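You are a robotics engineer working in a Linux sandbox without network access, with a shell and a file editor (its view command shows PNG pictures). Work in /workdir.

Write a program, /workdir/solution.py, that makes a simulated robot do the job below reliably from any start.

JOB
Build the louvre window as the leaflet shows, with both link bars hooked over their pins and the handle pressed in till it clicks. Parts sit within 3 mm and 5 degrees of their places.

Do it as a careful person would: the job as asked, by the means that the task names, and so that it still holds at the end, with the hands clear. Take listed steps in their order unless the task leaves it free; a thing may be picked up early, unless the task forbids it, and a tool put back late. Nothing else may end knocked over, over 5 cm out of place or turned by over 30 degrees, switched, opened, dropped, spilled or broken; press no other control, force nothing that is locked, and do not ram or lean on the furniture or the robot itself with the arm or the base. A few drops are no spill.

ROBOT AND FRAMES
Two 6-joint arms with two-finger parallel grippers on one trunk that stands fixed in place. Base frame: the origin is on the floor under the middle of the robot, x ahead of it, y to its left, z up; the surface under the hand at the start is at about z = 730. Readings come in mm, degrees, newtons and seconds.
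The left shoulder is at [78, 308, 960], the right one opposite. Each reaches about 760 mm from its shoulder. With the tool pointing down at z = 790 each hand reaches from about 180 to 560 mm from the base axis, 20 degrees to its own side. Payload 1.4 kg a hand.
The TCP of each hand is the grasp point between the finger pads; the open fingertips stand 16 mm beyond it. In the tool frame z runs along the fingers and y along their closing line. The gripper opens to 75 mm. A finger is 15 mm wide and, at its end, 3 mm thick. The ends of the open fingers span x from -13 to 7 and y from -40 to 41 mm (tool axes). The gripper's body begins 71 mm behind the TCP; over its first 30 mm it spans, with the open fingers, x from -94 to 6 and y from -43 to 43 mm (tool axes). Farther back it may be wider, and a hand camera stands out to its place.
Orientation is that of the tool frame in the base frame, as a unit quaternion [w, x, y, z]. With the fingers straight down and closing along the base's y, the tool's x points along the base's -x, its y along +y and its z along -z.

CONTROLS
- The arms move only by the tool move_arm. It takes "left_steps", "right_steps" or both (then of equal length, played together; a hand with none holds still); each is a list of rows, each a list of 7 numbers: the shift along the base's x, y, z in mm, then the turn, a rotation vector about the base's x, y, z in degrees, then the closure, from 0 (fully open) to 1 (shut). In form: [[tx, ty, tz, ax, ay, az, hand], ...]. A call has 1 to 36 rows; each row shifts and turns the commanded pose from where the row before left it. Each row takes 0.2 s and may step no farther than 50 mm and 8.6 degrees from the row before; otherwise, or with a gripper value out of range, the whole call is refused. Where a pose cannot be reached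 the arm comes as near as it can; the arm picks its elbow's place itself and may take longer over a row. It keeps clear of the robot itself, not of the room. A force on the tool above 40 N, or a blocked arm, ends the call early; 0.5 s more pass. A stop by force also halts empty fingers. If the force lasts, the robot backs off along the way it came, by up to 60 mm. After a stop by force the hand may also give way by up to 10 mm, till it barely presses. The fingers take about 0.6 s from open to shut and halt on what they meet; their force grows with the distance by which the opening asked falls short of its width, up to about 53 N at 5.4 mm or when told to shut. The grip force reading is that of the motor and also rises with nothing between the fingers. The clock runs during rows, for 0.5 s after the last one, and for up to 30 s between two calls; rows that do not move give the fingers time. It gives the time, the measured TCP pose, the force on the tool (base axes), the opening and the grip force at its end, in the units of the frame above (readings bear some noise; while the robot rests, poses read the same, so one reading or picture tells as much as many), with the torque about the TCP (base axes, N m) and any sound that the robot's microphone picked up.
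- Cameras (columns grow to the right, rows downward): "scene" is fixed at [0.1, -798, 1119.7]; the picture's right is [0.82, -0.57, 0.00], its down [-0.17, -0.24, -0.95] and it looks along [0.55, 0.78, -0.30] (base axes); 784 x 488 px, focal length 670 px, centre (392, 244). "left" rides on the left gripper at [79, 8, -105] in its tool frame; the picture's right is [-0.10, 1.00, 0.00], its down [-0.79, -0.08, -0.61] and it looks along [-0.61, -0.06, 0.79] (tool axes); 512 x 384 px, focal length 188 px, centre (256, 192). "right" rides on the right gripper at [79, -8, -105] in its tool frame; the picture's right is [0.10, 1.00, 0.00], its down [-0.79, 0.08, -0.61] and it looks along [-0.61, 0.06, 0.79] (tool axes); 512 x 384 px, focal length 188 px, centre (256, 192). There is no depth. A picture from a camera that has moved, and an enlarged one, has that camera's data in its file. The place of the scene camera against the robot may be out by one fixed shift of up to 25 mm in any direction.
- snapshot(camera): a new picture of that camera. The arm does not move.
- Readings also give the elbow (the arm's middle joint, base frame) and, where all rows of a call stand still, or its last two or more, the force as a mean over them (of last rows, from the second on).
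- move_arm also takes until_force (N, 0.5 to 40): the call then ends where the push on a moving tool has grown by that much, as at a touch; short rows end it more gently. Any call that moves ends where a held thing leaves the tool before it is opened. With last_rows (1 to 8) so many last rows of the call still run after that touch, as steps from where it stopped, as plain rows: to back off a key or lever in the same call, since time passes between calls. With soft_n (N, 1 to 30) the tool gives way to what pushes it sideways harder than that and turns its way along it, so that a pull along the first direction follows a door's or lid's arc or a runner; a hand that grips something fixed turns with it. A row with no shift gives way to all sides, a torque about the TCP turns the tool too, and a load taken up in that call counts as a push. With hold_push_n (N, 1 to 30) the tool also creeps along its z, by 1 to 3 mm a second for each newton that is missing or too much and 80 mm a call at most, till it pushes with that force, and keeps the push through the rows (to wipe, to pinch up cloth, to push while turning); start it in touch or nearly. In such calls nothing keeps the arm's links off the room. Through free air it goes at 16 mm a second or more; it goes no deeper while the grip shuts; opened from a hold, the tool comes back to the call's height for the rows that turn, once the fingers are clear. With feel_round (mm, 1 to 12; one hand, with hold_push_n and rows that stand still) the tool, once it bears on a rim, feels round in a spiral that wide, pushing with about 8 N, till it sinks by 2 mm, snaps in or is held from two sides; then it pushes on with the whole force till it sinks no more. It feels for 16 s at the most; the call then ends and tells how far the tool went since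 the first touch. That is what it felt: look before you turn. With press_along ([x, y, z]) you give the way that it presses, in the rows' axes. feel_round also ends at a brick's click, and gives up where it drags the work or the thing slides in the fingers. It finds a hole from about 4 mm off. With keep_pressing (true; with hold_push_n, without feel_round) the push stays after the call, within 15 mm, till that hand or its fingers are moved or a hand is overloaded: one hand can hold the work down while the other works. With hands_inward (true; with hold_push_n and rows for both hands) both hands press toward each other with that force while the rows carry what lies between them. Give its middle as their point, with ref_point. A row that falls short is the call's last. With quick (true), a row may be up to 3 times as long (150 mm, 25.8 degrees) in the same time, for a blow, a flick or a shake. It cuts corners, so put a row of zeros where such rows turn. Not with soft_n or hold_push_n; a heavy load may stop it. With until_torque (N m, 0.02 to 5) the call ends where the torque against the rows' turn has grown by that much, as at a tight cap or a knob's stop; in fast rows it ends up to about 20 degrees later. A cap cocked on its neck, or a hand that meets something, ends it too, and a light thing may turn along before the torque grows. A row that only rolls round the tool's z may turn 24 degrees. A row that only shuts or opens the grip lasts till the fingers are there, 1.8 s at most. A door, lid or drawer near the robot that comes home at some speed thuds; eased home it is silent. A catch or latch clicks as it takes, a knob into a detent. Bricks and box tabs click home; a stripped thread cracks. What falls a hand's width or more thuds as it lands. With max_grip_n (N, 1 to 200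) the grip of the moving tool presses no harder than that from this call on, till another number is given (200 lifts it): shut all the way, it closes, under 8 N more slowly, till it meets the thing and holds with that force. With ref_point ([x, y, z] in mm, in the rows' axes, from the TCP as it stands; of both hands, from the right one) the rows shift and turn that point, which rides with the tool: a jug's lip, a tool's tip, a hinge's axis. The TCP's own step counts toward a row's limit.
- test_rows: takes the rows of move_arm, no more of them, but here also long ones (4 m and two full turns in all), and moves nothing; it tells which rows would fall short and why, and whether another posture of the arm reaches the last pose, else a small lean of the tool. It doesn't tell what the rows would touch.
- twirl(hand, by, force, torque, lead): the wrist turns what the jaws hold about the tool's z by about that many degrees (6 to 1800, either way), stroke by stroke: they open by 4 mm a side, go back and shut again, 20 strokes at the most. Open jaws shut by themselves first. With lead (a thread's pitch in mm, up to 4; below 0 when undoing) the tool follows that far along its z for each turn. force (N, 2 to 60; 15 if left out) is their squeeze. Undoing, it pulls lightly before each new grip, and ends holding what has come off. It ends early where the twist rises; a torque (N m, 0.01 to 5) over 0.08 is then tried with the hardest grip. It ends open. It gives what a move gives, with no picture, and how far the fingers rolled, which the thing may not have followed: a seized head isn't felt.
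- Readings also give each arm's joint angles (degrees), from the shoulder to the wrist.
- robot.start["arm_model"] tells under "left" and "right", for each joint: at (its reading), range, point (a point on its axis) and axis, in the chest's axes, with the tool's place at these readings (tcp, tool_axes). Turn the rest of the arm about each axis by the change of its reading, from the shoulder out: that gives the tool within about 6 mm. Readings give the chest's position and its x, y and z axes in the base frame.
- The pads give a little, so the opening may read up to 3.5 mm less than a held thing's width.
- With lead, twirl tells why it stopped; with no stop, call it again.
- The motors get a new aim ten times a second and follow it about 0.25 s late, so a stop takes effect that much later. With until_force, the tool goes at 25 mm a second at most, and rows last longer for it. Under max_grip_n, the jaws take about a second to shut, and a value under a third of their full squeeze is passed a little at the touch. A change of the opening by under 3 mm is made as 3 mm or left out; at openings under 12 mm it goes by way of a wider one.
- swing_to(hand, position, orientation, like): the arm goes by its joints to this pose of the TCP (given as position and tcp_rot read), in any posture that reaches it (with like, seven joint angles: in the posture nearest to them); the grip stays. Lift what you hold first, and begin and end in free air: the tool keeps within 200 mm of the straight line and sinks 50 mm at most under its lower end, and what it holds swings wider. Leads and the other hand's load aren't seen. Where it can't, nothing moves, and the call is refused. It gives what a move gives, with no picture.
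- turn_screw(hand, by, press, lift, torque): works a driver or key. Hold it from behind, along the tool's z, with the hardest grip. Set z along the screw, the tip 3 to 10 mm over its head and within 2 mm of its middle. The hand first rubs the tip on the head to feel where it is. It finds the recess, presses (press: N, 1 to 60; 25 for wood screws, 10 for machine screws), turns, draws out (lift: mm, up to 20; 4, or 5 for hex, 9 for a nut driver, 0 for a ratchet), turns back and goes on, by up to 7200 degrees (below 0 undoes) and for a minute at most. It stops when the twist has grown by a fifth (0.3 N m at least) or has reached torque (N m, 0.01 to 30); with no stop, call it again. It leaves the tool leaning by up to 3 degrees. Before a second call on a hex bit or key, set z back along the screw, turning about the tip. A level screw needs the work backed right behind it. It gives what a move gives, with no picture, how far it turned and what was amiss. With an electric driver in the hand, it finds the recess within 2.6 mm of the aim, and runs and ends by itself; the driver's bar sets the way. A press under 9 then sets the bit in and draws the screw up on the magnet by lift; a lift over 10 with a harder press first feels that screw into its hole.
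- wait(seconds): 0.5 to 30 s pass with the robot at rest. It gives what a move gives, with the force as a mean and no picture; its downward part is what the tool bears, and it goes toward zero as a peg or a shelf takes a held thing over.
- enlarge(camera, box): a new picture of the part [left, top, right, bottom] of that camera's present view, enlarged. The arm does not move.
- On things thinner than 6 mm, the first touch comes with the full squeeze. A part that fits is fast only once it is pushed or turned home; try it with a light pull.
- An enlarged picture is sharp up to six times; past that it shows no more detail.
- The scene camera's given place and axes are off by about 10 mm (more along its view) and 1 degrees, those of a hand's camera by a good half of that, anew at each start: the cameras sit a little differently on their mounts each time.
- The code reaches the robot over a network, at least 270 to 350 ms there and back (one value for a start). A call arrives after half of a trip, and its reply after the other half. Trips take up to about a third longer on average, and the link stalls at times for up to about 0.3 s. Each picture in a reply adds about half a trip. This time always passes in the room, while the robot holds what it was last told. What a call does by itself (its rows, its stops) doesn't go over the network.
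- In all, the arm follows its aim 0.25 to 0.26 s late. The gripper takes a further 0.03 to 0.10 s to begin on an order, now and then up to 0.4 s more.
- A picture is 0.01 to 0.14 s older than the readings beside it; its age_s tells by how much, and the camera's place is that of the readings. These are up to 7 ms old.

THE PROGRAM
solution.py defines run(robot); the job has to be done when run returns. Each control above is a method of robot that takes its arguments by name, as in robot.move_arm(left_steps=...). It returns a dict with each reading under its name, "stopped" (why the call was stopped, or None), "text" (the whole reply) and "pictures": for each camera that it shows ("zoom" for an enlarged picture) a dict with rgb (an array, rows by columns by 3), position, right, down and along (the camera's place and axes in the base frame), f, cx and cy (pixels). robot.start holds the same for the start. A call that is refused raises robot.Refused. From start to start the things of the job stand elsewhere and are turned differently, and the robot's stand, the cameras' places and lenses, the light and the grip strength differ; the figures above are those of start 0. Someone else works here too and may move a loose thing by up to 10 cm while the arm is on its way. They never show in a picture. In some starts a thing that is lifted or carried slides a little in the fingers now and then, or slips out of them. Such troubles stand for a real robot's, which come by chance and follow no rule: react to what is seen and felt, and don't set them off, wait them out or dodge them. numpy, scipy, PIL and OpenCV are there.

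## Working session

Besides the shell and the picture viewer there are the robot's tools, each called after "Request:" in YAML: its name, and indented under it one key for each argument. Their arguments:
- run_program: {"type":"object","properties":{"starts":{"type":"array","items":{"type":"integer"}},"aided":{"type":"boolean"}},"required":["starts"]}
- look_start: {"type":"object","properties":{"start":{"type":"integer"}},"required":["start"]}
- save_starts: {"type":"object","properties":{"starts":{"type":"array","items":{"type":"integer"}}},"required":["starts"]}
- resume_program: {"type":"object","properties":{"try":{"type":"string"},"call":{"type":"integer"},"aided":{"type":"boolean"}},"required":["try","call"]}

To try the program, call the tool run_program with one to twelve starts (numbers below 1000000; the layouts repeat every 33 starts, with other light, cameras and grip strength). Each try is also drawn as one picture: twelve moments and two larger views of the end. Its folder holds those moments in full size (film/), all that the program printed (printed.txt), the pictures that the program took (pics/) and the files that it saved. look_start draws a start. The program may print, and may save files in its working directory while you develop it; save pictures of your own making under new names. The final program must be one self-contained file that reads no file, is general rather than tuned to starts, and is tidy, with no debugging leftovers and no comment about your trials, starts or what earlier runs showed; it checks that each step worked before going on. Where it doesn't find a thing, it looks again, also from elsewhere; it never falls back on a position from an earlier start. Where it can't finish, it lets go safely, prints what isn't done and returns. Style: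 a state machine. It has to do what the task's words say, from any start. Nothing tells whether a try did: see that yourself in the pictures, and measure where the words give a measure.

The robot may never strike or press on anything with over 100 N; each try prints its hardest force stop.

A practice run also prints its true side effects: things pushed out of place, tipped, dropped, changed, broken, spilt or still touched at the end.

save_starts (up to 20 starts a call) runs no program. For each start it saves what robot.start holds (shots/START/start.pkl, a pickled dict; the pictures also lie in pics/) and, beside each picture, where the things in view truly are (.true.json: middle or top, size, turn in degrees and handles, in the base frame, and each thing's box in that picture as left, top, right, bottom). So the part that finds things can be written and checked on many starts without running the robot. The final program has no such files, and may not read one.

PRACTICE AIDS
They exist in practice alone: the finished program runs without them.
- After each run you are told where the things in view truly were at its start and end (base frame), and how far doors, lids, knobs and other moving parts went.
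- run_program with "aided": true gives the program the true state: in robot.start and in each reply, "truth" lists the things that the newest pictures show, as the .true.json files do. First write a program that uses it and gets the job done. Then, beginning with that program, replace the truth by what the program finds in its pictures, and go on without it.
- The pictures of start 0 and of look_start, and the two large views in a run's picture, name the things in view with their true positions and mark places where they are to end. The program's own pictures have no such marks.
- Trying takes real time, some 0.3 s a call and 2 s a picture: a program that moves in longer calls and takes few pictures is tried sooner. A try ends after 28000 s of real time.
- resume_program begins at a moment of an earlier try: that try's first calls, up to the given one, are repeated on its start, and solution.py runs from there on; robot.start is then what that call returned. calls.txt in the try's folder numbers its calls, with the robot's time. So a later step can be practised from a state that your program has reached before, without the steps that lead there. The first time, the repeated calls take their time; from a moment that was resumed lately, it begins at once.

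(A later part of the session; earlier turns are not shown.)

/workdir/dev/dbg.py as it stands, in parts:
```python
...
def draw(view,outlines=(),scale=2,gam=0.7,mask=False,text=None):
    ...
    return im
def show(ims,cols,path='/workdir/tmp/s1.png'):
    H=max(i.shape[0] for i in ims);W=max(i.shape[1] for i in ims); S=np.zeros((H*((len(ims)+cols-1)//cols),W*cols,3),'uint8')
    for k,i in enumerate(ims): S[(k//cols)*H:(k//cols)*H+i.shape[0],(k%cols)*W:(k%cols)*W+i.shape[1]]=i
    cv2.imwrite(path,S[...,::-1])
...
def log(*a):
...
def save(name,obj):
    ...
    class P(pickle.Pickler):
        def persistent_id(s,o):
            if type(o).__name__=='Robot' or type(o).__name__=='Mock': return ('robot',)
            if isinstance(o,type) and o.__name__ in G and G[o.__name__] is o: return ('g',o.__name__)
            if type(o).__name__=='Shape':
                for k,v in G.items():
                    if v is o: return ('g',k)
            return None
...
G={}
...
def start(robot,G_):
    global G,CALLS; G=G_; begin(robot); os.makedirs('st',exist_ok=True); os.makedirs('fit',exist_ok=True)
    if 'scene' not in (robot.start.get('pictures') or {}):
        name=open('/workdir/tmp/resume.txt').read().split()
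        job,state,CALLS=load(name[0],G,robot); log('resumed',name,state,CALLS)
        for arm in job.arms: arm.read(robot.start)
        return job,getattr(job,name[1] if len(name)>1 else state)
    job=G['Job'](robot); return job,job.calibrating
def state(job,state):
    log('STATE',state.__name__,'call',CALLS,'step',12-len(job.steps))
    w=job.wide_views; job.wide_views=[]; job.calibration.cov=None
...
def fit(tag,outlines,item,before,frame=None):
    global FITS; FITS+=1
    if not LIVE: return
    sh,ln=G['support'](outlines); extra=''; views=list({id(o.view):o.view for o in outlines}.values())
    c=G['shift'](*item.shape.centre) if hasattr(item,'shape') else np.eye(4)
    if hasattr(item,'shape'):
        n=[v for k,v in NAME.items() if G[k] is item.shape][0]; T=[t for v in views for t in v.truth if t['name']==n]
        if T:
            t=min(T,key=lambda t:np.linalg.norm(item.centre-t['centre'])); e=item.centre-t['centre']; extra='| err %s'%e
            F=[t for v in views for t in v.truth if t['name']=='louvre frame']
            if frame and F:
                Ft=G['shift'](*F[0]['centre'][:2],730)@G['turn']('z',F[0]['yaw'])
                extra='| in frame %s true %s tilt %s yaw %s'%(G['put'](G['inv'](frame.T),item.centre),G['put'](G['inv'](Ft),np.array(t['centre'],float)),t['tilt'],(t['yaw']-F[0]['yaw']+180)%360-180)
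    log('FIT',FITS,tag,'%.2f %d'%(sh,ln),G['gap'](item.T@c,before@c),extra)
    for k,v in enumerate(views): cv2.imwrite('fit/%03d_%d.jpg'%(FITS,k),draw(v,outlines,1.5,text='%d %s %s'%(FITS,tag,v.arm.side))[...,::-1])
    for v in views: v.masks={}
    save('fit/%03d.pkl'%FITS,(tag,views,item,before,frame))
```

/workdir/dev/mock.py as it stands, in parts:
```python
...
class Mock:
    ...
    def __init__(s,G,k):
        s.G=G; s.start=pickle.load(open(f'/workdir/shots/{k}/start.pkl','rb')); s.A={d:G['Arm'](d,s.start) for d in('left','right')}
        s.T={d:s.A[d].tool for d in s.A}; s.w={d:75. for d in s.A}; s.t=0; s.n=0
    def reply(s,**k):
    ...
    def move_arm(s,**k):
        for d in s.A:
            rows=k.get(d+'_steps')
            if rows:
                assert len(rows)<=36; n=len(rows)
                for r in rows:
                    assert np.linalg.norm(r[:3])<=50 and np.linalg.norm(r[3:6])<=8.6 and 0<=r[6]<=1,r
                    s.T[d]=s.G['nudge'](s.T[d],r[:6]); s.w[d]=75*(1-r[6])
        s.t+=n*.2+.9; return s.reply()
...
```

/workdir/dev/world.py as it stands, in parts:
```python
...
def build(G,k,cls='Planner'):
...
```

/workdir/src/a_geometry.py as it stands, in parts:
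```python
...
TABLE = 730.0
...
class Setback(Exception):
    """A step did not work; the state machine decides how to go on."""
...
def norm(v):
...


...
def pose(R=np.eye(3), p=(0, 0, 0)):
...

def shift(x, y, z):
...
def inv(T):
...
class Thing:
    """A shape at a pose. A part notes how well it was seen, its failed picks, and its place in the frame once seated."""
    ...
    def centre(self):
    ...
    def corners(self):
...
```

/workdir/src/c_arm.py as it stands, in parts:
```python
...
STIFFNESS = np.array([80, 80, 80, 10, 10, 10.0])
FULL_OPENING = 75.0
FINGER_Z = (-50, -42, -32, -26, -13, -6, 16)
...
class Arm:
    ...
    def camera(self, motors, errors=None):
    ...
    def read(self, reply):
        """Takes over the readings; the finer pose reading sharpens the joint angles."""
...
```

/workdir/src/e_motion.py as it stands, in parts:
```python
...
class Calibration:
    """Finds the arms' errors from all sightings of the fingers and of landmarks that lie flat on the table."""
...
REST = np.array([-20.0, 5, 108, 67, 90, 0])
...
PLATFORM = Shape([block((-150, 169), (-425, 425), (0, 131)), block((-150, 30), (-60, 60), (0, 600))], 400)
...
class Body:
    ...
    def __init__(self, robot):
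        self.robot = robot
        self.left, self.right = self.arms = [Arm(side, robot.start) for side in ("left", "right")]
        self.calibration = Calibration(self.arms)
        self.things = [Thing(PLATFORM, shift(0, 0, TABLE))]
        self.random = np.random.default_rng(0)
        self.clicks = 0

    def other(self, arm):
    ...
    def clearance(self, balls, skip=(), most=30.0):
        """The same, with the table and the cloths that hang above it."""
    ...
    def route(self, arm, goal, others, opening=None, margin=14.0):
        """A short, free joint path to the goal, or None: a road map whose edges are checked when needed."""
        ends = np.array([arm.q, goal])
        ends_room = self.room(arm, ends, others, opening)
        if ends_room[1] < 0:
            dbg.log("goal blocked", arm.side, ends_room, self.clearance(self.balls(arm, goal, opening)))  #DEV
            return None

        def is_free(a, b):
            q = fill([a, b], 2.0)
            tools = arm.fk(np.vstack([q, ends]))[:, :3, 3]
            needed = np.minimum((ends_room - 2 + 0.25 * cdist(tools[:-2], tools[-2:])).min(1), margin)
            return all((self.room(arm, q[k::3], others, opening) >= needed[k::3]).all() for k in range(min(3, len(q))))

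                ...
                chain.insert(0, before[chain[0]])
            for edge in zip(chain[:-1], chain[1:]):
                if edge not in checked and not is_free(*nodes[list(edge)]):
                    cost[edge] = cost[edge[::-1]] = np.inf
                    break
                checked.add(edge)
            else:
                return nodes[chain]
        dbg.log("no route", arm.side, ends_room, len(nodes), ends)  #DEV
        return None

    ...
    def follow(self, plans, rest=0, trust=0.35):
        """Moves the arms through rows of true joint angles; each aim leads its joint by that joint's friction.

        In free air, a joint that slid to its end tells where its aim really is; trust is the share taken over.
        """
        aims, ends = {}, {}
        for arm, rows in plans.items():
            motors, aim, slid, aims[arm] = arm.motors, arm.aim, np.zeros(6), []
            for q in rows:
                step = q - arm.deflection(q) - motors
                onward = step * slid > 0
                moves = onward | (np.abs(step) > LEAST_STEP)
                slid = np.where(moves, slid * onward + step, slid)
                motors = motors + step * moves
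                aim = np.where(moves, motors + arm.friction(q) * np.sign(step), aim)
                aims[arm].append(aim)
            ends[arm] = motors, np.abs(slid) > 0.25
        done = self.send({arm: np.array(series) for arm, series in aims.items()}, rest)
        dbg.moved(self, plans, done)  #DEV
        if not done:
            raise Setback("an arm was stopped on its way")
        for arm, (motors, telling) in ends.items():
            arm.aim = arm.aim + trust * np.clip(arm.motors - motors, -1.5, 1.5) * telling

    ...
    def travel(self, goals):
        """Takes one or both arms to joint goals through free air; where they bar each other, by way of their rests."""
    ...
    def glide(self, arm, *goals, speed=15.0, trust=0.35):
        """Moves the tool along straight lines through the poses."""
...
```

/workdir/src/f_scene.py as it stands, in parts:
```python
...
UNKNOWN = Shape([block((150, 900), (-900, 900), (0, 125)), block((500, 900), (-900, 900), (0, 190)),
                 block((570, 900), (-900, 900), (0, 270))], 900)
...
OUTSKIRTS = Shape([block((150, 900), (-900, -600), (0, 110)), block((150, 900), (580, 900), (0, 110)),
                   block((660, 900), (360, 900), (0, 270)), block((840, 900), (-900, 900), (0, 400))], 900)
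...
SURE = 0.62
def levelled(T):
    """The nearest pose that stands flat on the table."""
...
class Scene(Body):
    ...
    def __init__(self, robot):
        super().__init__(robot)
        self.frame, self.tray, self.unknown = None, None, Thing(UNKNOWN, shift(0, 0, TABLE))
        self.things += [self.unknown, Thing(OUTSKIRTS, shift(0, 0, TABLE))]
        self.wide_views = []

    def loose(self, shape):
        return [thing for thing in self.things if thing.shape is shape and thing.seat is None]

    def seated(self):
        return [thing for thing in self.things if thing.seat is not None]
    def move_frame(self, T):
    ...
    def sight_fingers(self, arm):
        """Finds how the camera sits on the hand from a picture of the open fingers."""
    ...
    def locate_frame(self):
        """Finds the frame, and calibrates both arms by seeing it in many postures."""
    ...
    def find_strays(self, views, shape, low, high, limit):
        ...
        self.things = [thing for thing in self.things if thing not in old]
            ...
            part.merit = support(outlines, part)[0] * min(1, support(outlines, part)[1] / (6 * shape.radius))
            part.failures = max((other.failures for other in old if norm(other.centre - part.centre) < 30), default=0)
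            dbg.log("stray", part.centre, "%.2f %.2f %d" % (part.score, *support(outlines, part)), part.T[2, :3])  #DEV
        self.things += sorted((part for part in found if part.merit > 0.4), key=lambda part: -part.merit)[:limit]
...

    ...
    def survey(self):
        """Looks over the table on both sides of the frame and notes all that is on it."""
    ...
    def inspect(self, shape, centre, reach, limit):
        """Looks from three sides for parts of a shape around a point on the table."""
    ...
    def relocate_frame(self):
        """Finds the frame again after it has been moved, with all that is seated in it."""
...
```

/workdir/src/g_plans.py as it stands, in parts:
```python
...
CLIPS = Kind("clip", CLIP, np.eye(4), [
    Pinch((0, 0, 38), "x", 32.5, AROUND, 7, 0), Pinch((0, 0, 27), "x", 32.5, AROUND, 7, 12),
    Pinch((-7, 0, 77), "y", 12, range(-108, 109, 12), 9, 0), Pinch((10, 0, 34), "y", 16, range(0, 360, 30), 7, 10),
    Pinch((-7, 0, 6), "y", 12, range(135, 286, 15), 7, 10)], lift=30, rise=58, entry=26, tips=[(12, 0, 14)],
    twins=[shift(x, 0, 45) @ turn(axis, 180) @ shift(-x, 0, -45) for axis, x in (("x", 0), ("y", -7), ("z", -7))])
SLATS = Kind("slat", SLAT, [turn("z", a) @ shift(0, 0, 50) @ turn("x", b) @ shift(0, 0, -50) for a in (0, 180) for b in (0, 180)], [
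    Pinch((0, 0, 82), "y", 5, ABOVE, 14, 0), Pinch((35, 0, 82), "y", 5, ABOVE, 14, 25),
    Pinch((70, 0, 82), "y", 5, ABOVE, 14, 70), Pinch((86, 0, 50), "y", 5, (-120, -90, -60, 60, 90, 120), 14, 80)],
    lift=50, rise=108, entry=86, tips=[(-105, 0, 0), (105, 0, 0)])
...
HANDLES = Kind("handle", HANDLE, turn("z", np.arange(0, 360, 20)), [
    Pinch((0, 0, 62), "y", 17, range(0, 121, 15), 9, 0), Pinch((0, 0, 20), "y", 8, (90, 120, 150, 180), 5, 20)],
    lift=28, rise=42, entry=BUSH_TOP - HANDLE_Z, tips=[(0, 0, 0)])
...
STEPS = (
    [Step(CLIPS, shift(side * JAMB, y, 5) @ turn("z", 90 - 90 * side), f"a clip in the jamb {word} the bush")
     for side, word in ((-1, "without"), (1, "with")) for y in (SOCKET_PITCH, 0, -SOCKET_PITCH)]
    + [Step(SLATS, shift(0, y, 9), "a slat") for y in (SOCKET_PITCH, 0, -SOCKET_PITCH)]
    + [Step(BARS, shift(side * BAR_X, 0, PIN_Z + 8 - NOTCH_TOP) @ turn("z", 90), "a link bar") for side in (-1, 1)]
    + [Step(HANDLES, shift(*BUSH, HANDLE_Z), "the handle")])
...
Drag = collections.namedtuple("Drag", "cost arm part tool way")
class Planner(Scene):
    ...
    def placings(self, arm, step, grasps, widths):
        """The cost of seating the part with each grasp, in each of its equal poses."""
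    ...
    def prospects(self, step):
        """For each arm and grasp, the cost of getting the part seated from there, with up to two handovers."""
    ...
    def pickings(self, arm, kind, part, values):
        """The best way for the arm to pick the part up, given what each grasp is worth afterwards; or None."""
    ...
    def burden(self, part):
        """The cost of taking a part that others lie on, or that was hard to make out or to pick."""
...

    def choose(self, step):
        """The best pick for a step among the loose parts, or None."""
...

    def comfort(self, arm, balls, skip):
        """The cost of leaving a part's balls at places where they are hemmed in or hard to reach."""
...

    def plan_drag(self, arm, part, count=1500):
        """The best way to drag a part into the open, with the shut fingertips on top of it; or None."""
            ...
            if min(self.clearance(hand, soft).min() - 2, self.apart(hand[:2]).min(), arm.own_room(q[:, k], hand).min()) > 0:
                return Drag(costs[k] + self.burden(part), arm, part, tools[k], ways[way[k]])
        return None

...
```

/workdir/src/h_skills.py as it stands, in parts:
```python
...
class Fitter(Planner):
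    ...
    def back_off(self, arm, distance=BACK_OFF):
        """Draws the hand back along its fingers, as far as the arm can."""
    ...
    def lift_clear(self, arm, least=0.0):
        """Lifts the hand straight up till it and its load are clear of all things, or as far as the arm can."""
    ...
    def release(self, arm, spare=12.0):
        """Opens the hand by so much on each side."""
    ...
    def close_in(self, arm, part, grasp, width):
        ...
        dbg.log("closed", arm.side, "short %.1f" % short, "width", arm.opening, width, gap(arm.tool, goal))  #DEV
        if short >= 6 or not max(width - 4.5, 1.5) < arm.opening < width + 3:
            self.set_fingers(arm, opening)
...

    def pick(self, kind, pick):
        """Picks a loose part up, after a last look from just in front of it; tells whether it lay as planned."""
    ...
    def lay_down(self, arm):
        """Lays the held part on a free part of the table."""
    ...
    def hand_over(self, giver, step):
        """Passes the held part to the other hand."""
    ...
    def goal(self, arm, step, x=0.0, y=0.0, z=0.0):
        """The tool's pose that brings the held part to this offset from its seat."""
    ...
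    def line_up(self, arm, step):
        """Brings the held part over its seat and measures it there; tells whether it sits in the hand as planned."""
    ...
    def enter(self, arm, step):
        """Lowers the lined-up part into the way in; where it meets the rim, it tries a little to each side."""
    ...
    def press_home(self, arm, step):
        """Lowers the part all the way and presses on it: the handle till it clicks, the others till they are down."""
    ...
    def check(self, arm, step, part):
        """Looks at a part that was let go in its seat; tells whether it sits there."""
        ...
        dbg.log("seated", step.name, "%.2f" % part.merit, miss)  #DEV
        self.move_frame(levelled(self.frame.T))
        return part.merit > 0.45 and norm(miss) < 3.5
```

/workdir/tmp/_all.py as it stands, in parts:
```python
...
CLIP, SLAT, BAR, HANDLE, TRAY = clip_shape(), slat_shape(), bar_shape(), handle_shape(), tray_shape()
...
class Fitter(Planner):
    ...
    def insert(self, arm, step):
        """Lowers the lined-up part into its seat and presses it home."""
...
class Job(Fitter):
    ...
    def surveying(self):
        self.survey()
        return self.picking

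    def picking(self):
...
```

```bash
cd /workdir && cat > src/i_machine.py <<'E'


# ---------------------------------------------------------------- the state machine

PATIENCE = 30
TILES = np.array([(x, y) for x in (330, 620) for y in (-430, -150, 130, 410)], float)


class Job(Fitter):
    """Each state is a method that does one stage of the work and returns the next state."""

    def __init__(self, robot):
        super().__init__(robot)
        self.steps, self.detours = list(STEPS), 0
        self.plan, self.spots = None, []

    @property
    def step(self):
        return self.steps[0]

    @property
    def holder(self):
        return next((arm for arm in self.arms if arm.held), None)

    def calibrating(self):
        self.locate_frame()
        for arm in self.arms:
            self.sight_fingers(arm)
        return self.surveying

    def surveying(self):
        self.survey()
        return self.choosing

    def relocating(self):
        self.relocate_frame()
        return self.routing if self.holder else self.choosing

    def choosing(self):
        """Decides how to get hold of a part; one that lies in the seat's way goes first."""
        shape = self.step.kind.shape
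        seat = Thing(shape, self.frame.T @ self.step.seat)
        parts = [part for part in self.loose(shape) if seat.clearance(part.balls) < 10] or self.loose(shape)
        self.plan = self.choose(self.step, parts)
        if self.plan and self.plan.part.merit < SURE:
            self.spots.insert(0, (self.plan.part.centre, shape.radius + (40 if self.plan.part.merit else 100)))
        elif self.plan and self.plan.part.failures % 4 < 3:
            return self.picking if isinstance(self.plan, Pick) else self.dragging
        elif self.plan:
            self.plan.part.failures += 1
        return self.searching

    def searching(self):
        """Looks at the next spot; with none left, at the whole table, tile by tile."""
        shape = self.step.kind.shape
        self.detours += 1
        if not self.spots:
            usual = (400, 300 if shape is SLAT else -300)
            self.spots = [(tile, 170) for tile in TILES[np.argsort(norm(TILES - usual))]]
        self.inspect(shape, *self.spots.pop(0), sum(step.kind.shape is shape for step in self.steps))
        return self.choosing

    def dragging(self):
        self.drag(self.plan)
        return self.choosing

    def picking(self):
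        return self.routing if self.pick(self.step.kind, self.plan) else self.choosing

    def routing(self):
        """Decides whether this hand seats the part, passes it on, or lays it down to take it anew."""
        arm, kind = self.holder, self.step.kind
        if arm.held.failures >= 5 and kind in (CLIPS, HANDLES):
            return self.laying_down
        costs = self.placings(arm, self.step, inv(arm.grip)[None], np.array([arm.width]))[0]
        dbg.log("routing", arm.side, costs.min())  #DEV
        if costs.min() > 200 + 100 * arm.held.failures:
            return self.passing
        arm.grip = arm.grip @ inv(kind.symmetries[costs.argmin()])
        return self.lining_up

    def passing(self):
        self.detours += 1
        self.hand_over(self.holder, self.step)
        return self.routing

    def laying_down(self):
        self.holder.held.failures = 0
        self.lay_down(self.holder)
        return self.choosing

    def lining_up(self):
        if self.line_up(self.holder, self.step):
            return self.inserting
        self.detours += 1
        return self.routing

    def inserting(self):
        arm, part = self.holder, self.holder.held
        self.enter(arm, self.step)
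        self.press_home(arm, self.step)
        self.things.append(part)
        self.release(arm, 5)
        self.plan = arm, part
        self.back_off(arm, 35)
        return self.checking

    def checking(self):
        arm, part = self.plan
        if not self.check(arm, self.step, part):
            raise Setback(f"the {self.step.kind.name} does not sit in its place")
        part.seat = self.steps.pop(0).seat
        self.move_frame(levelled(self.frame.T))
        self.detours, self.spots = 0, []
        return self.choosing if self.steps else self.parking

    def recovering(self):
        """Notes a part that has slipped out, gets the hands clear, and goes on from what is then known."""
        self.detours += 1
        for arm in self.arms:
            if arm.held and arm.opening < SHUT:
                part, arm.held = arm.held, None
                part.T, part.merit = shift(0, 0, TABLE - part.corners[:, 2].min()) @ part.T, 0.0
                self.things.append(part)
            elif arm.held:
                arm.held.failures += 1
            self.lift_clear(arm)
        if self.unknown in self.things or self.tray is None and not self.seated():
            return self.restarting
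        if not self.frame.merit:
            return self.relocating
        return self.routing if self.holder else self.choosing

    def restarting(self):
        self.forget()
        return self.calibrating

    def giving_up(self):
        self.detours = 0
        if self.holder:
            self.lay_down(self.holder)
        return self.parking

    def parking(self):
        self.travel({arm: REST for arm in self.arms})
        return None


def run(robot):
    job = Job(robot)
    state = job.calibrating
    job, state = dbg.start(robot, globals())  #DEV
    while state:
        dbg.state(job, state)  #DEV
        try:
            state = state()
        except Setback as setback:
            dbg.log("SETBACK", setback)  #DEV
            state = None if state in (job.giving_up, job.parking) else job.recovering
        if job.detours > PATIENCE:
            state = job.giving_up
    for step in job.steps:
        print("Not done:", step.name)
E
python - <<'E'
import sys; sys.path.insert(0,'/workdir/tmp'); from ed import *
sub('i_machine.py','if self.unknown in self.things or self.tray is None and not self.seated():','if not self.surveyed:')
sub('i_machine.py','''        self.survey()
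''','''        self.survey()
        self.surveyed = True
''')
sub('i_machine.py','self.plan, self.spots = None, []','self.surveyed, self.plan, self.spots = False, None, []')
sub('f_scene.py','''        super().__init__(robot)
        self.frame, self.tray, self.unknown = None, None, Thing(UNKNOWN, shift(0, 0, TABLE))
        self.things += [self.unknown, Thing(OUTSKIRTS, shift(0, 0, TABLE))]
        self.wide_views = []
''','''        super().__init__(robot)
        self.forget()

    def forget(self):
        """Starts with nothing known of the table, and keeps the arms above all that may be on it."""
        self.frame, self.tray, self.unknown = None, None, Thing(UNKNOWN, shift(0, 0, TABLE))
        self.things = [Thing(PLATFORM, shift(0, 0, TABLE)), self.unknown, Thing(OUTSKIRTS, shift(0, 0, TABLE))]
        self.calibration, self.wide_views = Calibration(self.arms), []
''')
sub('e_motion.py','''        self.calibration = Calibration(self.arms)
        self.things = [Thing(PLATFORM, shift(0, 0, TABLE))]
''','''        self.things = []
''')
sub('e_motion.py','''        if not done:
            raise Setback("an arm was stopped on its way")
''','''        if any(arm.held and arm.opening < SHUT for arm in self.arms):
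            raise Setback("the part has slipped out")
        if not done:
            raise Setback("an arm was stopped on its way")
''')
sub('c_arm.py','FULL_OPENING = 75.0','FULL_OPENING, SHUT = 75.0, 1.5')
sub('h_skills.py','max(width - 4.5, 1.5)','max(width - 4.5, SHUT)')
sub('h_skills.py','''        self.move_frame(levelled(self.frame.T))
        return part.merit''','''        return part.merit''')
sub('f_scene.py','''            part.failures = max((other.failures for other in old if norm(other.centre - part.centre) < 30), default=0)
''','''            for earlier in old:
                if norm(earlier.centre - part.centre) < 25 and part.merit > 0.4:
                    part.merit, part.failures = max(part.merit, min(earlier.merit + 0.12, SURE)), earlier.failures
''')
cut('g_plans.py','    def choose(self','    def comfort(','''    def choose(self, step, parts):
        """The best pick for a step among these parts; failing that the best drag, or None."""
        values = self.prospects(step)
        plans = [self.pickings(arm, step.kind, part, values[arm]) for part in parts for arm in self.arms]
        dbg.log("picks", [(p.arm.side, p.part.centre.round(), int(p.cost), int(self.burden(p.part))) for p in plans if p])  #DEV
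        if not any(plans) and step.kind is not SLATS:
            plans = [self.plan_drag(arm, part) for part in parts for arm in self.arms]
            dbg.log("drags", [(p.arm.side, p.part.centre.round(), int(p.cost), p.way) for p in plans if p])  #DEV
        return min(filter(None, plans), key=lambda plan: plan.cost + self.burden(plan.part), default=None)

''')
sub('g_plans.py','Drag(costs[k] + self.burden(part), arm','Drag(costs[k], arm')
sub('/workdir/dev/dbg.py',"job=G['Job'](robot); return job,job.calibrating","job=G['Job'](robot); return job,job.calibrating")
sub('/workdir/dev/dbg.py',"        for arm in job.arms: arm.read(robot.start)\n","        for arm in job.arms: arm.read(robot.start)\n        for k,v in dict(detours=0,plan=None,spots=[],surveyed=True,clicks=0).items(): vars(job).setdefault(k,v)\n        job.frame.merit=1.\n        if len(name)>2: exec(' '.join(name[2:]),G,dict(job=job))\n")
sub('/workdir/dev/dbg.py',"""    c=G['shift'](*item.shape.centre) if hasattr""","""    if item is None:
        for k,v in enumerate(views): cv2.imwrite('fit/%03d_%d.jpg'%(FITS,k),draw(v,outlines,1.5,text='%d %s'%(FITS,tag))[...,::-1])
        return log('FIT',FITS,tag)
    c=G['shift'](*item.shape.centre) if hasattr""")
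sub('/workdir/dev/dbg.py',"""            if isinstance(o,type) and""","""            if type(o).__name__=='Kind': return ('g',[k for k,v in G.items() if v is o][0])
            if isinstance(o,type) and""")
E
cat > tmp/mockrun.py <<'E'
import sys,time,os; sys.path.insert(0,'dev')
from S import *; import S as SS, world
dbg.G=vars(SS)
class V:
    def __init__(s,arm): s.arm=arm; s.T=arm.camera(arm.motors); s.T_read=s.T
SS.refit=lambda *a,**k:[]; SS.register=SS.refit; SS.support=lambda *a:(1,1000)
q=dbg.log; dbg.log=lambda *a:q(*a) if a[0] in('goal blocked','no route','drags') else None
for k in map(int,sys.argv[1:]):
    S=world.build(vars(SS),k,'Job'); S.surveyed=True; S.frame.merit=1; S.look=lambda arm,*a,**k:V(arm)
    n=len(S.loose(CLIP)); S.steps=S.steps[6-n:] if n<6 else S.steps
    ci=S.close_in; ph=S.press_home; dr=S.drag
    def close_in(arm,part,grasp,width):
        sf=S.set_fingers
        def f(a,o): S.robot.least[a.side]=width; sf(a,o)
        S.set_fingers=f; ci(arm,part,grasp,width); S.set_fingers=sf
    def drag(d): T=d.part.T; S.robot.least[d.arm.side]=0; dr(d); d.part.T=pose(p=d.way)@T; d.part.merit=1
    S.close_in=close_in; S.drag=drag; S.inspect=lambda *a:0; S.press_home=lambda arm,step:S.glide(arm,S.goal(arm,step))
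    for a in S.arms: a.friction=lambda q:np.zeros(6); a.yielding=lambda q,f,p:0*q
    state=S.choosing; t0=time.time(); seq=''
    while state and S.detours<9:
        seq+=state.__name__[:2]+' '
        try: state=state()
        except Setback as e: print('  setback',12-len(S.steps),state.__name__,e); S.detours+=1; state=S.recovering
    print(k,'OK' if not S.steps else 'FAIL',n,seq.replace('ro ','').replace('ch pi ','').replace('li in ch ','| '),'calls',S.robot.n,'sim %d'%S.robot.t,'cpu %d'%(time.time()-t0),flush=True)
E
sed -i "s/s.t=0; s.n=0/s.t=0; s.n=0; s.least={d:0 for d in s.A}/; s/s.w\[d\]=75\*(1-r\[6\])/s.w[d]=max(75*(1-r[6]),s.least[d])/" dev/mock.py
python build.py && (timeout 550 python tmp/mockrun.py 3 0 1 > tmp/o1 2>&1 & timeout 550 python tmp/mockrun.py 2 4 5 2>&1; wait; cat tmp/o1) | sed 's/\[ */[/g; s/  */ /g' | cut -c1-230
```

```text
[13] goal blocked right [25.01 -68.49] 30.0
[31] no route right [23.02 27.14] 52 [[2.18 37.6 96.82 56.19 41.31 60.17]
 [79.09 11.31 102.93 57.48 128.89 110.52]]
[43] goal blocked right [24.57 -65.97] 30.0
[43] goal blocked left [24.57 -12.84] 18.779872131347656
[46] drags [('left', array([371., -278., 748.]), 380, array([-78.78, 13.89, 0. ])), ('right', array([371., -278., 748.]), 162, array([-118.18, -20.84, 0. ]))]
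[55] no route left [11.65 19.01] 92 [[17.6 55.3 59.47 53.68 43.11 -74.4 ]
 [0.72 28.48 94.04 45.48 90.15 0.7 ]]
[57] no route left [11.65 30. ] 92 [[17.6 55.3 59.47 53.68 43.11 -74.4 ]
 [-20. 5. 108. 67. 90. 0. ]]
2 OK 6 pa | pa | pa | pa | pa | ch dr pa | | | | | | | pa calls 187 sim 428 cpu 67
[79] goal blocked right [24.96 -42.37] 30.0
[96] goal blocked right [28.51 -58.53] 30.0
[102] goal blocked right [23.78 -73.7 ] 30.0
[106] goal blocked right [26.75 -45.84] 26.89604949951172
[106] goal blocked left [26.75 -33.64] 18.779872131347656
[108] drags [('left', array([362., -87., 744.]), 203, array([-0., -45., 0.])), ('right', array([362., -87., 744.]), 161, array([-0., -45., 0.]))]
[122] goal blocked left [11.97 -0.55] -0.5526447296142578
[122] goal blocked left [11.97 -12.66] -0.5526447296142578
[122] goal blocked left [30. -0.55] -0.5526447296142578
[122] goal blocked left [30. -0.55] -0.5526447296142578
[122] goal blocked left [30. -0.55] -0.5526447296142578
[122] goal blocked left [30. -0.55] -0.5526447296142578
[123] goal blocked left [30. -0.55] -0.5526447296142578
[123] goal blocked left [30. -0.55] -0.5526447296142578
 setback 9 picking there is no free way for the arms
[124] goal blocked right [30. -37.13] 30.0
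4 OK 6 pa | pa | pa | pa | pa | ch dr pa | | | | re | | | pa calls 188 sim 421 cpu 59
[134] goal blocked right [25.01 -63.04] 30.0
[152] drags [('left', array([582., -172., 744.]), 678, array([-167.42, -29.52, 0. ])), ('right', array([582., -172., 744.]), 257, array([22.5 , 38.97, 0. ]))]
[156] drags [('right', array([764., -244., 738.]), 259, array([-40. , -69.28, 0. ]))]
[157] drags [('right', array([724., -313., 738.]), 180, array([-130.23, -109.27, 0. ]))]
[161] goal blocked left [30. -0.13] 30.0
[161] goal blocked right [17.43 -60.48] 26.72542953491211
[171] no route right [15.4 30. ] 92 [[68.49 24.27 105.2 41.6 117.12 21.2 ]
 [-20. 5. 108. 67. 90. 0. ]]
[175] no route left [11.69 16.65] 92 [[14.25 51.7 66.9 41.3 45.42 -62.4 ]
 [0.71 27.07 98.58 30.35 90.29 0.65]]
[177] no route left [11.69 30. ] 92 [[14.25 51.7 66.9 41.3 45.42 -62.4 ]
 [-20. 5. 108. 67. 90. 0. ]]
[179] no route left [11.69 30. ] 92 [[14.25 51.7 66.9 41.3 45.42 -62.4 ]
 [-20. 5. 108. 67. 90. 0. ]]
 setback 7 picking there is no free way for the arms
5 OK 6 pa | | pa | pa | ch dr pa | ch dr ch dr pa | | re | | | | | pa calls 193 sim 443 cpu 61
[12] goal blocked right [25.01 -71.11] 30.0
[19] goal blocked right [24.98 -9.04] 30.0
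[34] drags [('right', array([640., -220., 738.]), 119, array([-58.14, -159.75, 0. ]))]
[36] goal blocked right [23.6 -59.98] 30.0
[36] goal blocked left [23.6 -8.33] 18.779872131347656
[42] no route right [15.75 30. ] 92 [[73.85 4.52 119.21 51.2 140.43 76.8 ]
 [-20. 5. 108. 67. 90. 0. ]]
3 OK 6 pa | pa | pa | pa | pa | ch dr pa | | | | | | | pa calls 187 sim 426 cpu 54
[64] goal blocked right [25.56 -58.54] 30.0
[77] goal blocked right [25.35 -19.38] 24.30785369873047
[89] goal blocked right [23.87 -3.93] 30.0
[97] drags [('left', array([252., -75., 746.]), 490, array([13.89, -78.78, 0. ])), ('right', array([252., -75., 746.]), 460, array([20.84, -118.18, 0. ])), ('left', array([350., -271., 740.]), 194, array([-78.78, 13.89, 0. ])), ('
[106] drags [('left', array([252., -75., 746.]), 492, array([-0., -80., 0.])), ('right', array([252., -75., 746.]), 465, array([-0., -120., 0.]))]
[110] goal blocked right [24.83 -79.78] 30.0
[110] goal blocked left [24.83 -73.13] 18.779872131347656
[117] no route right [15.12 30. ] 80 [[73.2 4.89 119.78 53.48 133.9 50. ]
 [-20. 5. 108. 67. 90. 0. ]]
0 OK 6 pa | pa | pa | pa | ch dr pa | ch dr pa | | | | | | | pa calls 196 sim 458 cpu 74
[134] goal blocked right [24.88 -38.33] 30.0
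[150] no route right [24.93 15.57] 48 [[1.97 47.72 85.49 55.19 30.22 69.2 ]
 [75.85 19.34 110.04 16.32 127.49 88.51]]
[154] no route right [30. 28.64] 66 [[1.97 47.72 85.49 55.19 30.22 69.2 ]
 [75.85 19.34 110.04 16.32 127.49 88.51]]
[162] drags [('right', array([573., -198., 744.]), 200, array([-0., -45., 0.])), ('left', array([461., -205., 749.]), 341, array([-112.76, 41.04, 0. ])), ('right', array([461., -205., 749.]), 75, array([-170., 0., 0.]))]
[165] goal blocked right [24.83 -41.86] 30.0
[165] goal blocked left [24.83 -27.02] 18.779872131347656
[167] drags [('right', array([573., -198., 744.]), 218, array([-0., -45., 0.]))]
[178] no route left [11.62 16.65] 92 [[16.12 47.83 74.32 34.29 46.88 -57.41]
 [0.71 27.06 98.56 30.39 90.29 0.65]]
[180] no route left [11.62 30. ] 92 [[16.12 47.83 74.32 34.29 46.88 -57.41]
 [-20. 5. 108. 67. 90. 0. ]]
[182] no route left [11.62 30. ] 92 [[16.12 47.83 74.32 34.29 46.88 -57.41]
 [-20. 5. 108. 67. 90. 0. ]]
 setback 7 picking there is no free way for the arms
1 OK 6 pa | pa | pa | pa | ch dr pa | ch dr pa | | re | | | | | pa calls 196 sim 445 cpu 61
```

```bash
cd /workdir; ls; ls src dev tmp | head -100; wc -l src/*.py
```

```text
build.py
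dev
pics
probe1.py
probe2.py
probe3.py
probe4.py
probe5.py
runs
shots
solution.py
src
start0
tmp
dev:
S.py
__pycache__
base.py
calib.py
dbg.py
kin.py
mock.py
old.py
ortho.py
vis.py
world.py

src:
a_geometry.py
b_models.py
c_arm.py
d_vision.py
e_motion.py
f_scene.py
g_plans.py
h_skills.py
i_machine.py

tmp:
_all.py
c1.pkl
c1.py
c2.py
c36.pkl
c38.pkl
c39.pkl
camfits.pkl
camfits2.pkl
chk.py
d1.py
d2.py
d22.pkl
d3.py
d32.pkl
d4.pkl
d4.py
d7.pkl
dyn.py
dyn2.py
dyn3.py
dyn4.py
ed.py
f1.py
f2.py
f3.py
f4.py
f5.py
f6.py
g1.py
j1.py
k.py
k1.py
kk.py
l1.py
m1.py
mk.py
mk2.py
mockrun.py
o1
o1.txt
o2.txt
old_sweep.py
pl.py
reach.py
rf.py
rf3.py
s1.png
s2.png
sel.pkl
sheet.py
showlog.py
sight.pkl
sv.py
sv2.py
t.py
t1.py
t16.py
t16b.py
t16c.py
t16d.py
t2.py
t3.py
t37.py
tab.py
tests.pkl
u1.py
u10.py
u11.py
u12.py
u13.py
u14.py
u2.py
u3.py
u4.py
   250 src/a_geometry.py
   100 src/b_models.py
   176 src/c_arm.py
   432 src/d_vision.py
   356 src/e_motion.py
   293 src/f_scene.py
   244 src/g_plans.py
   251 src/h_skills.py
   164 src/i_machine.py
  2266 total
```

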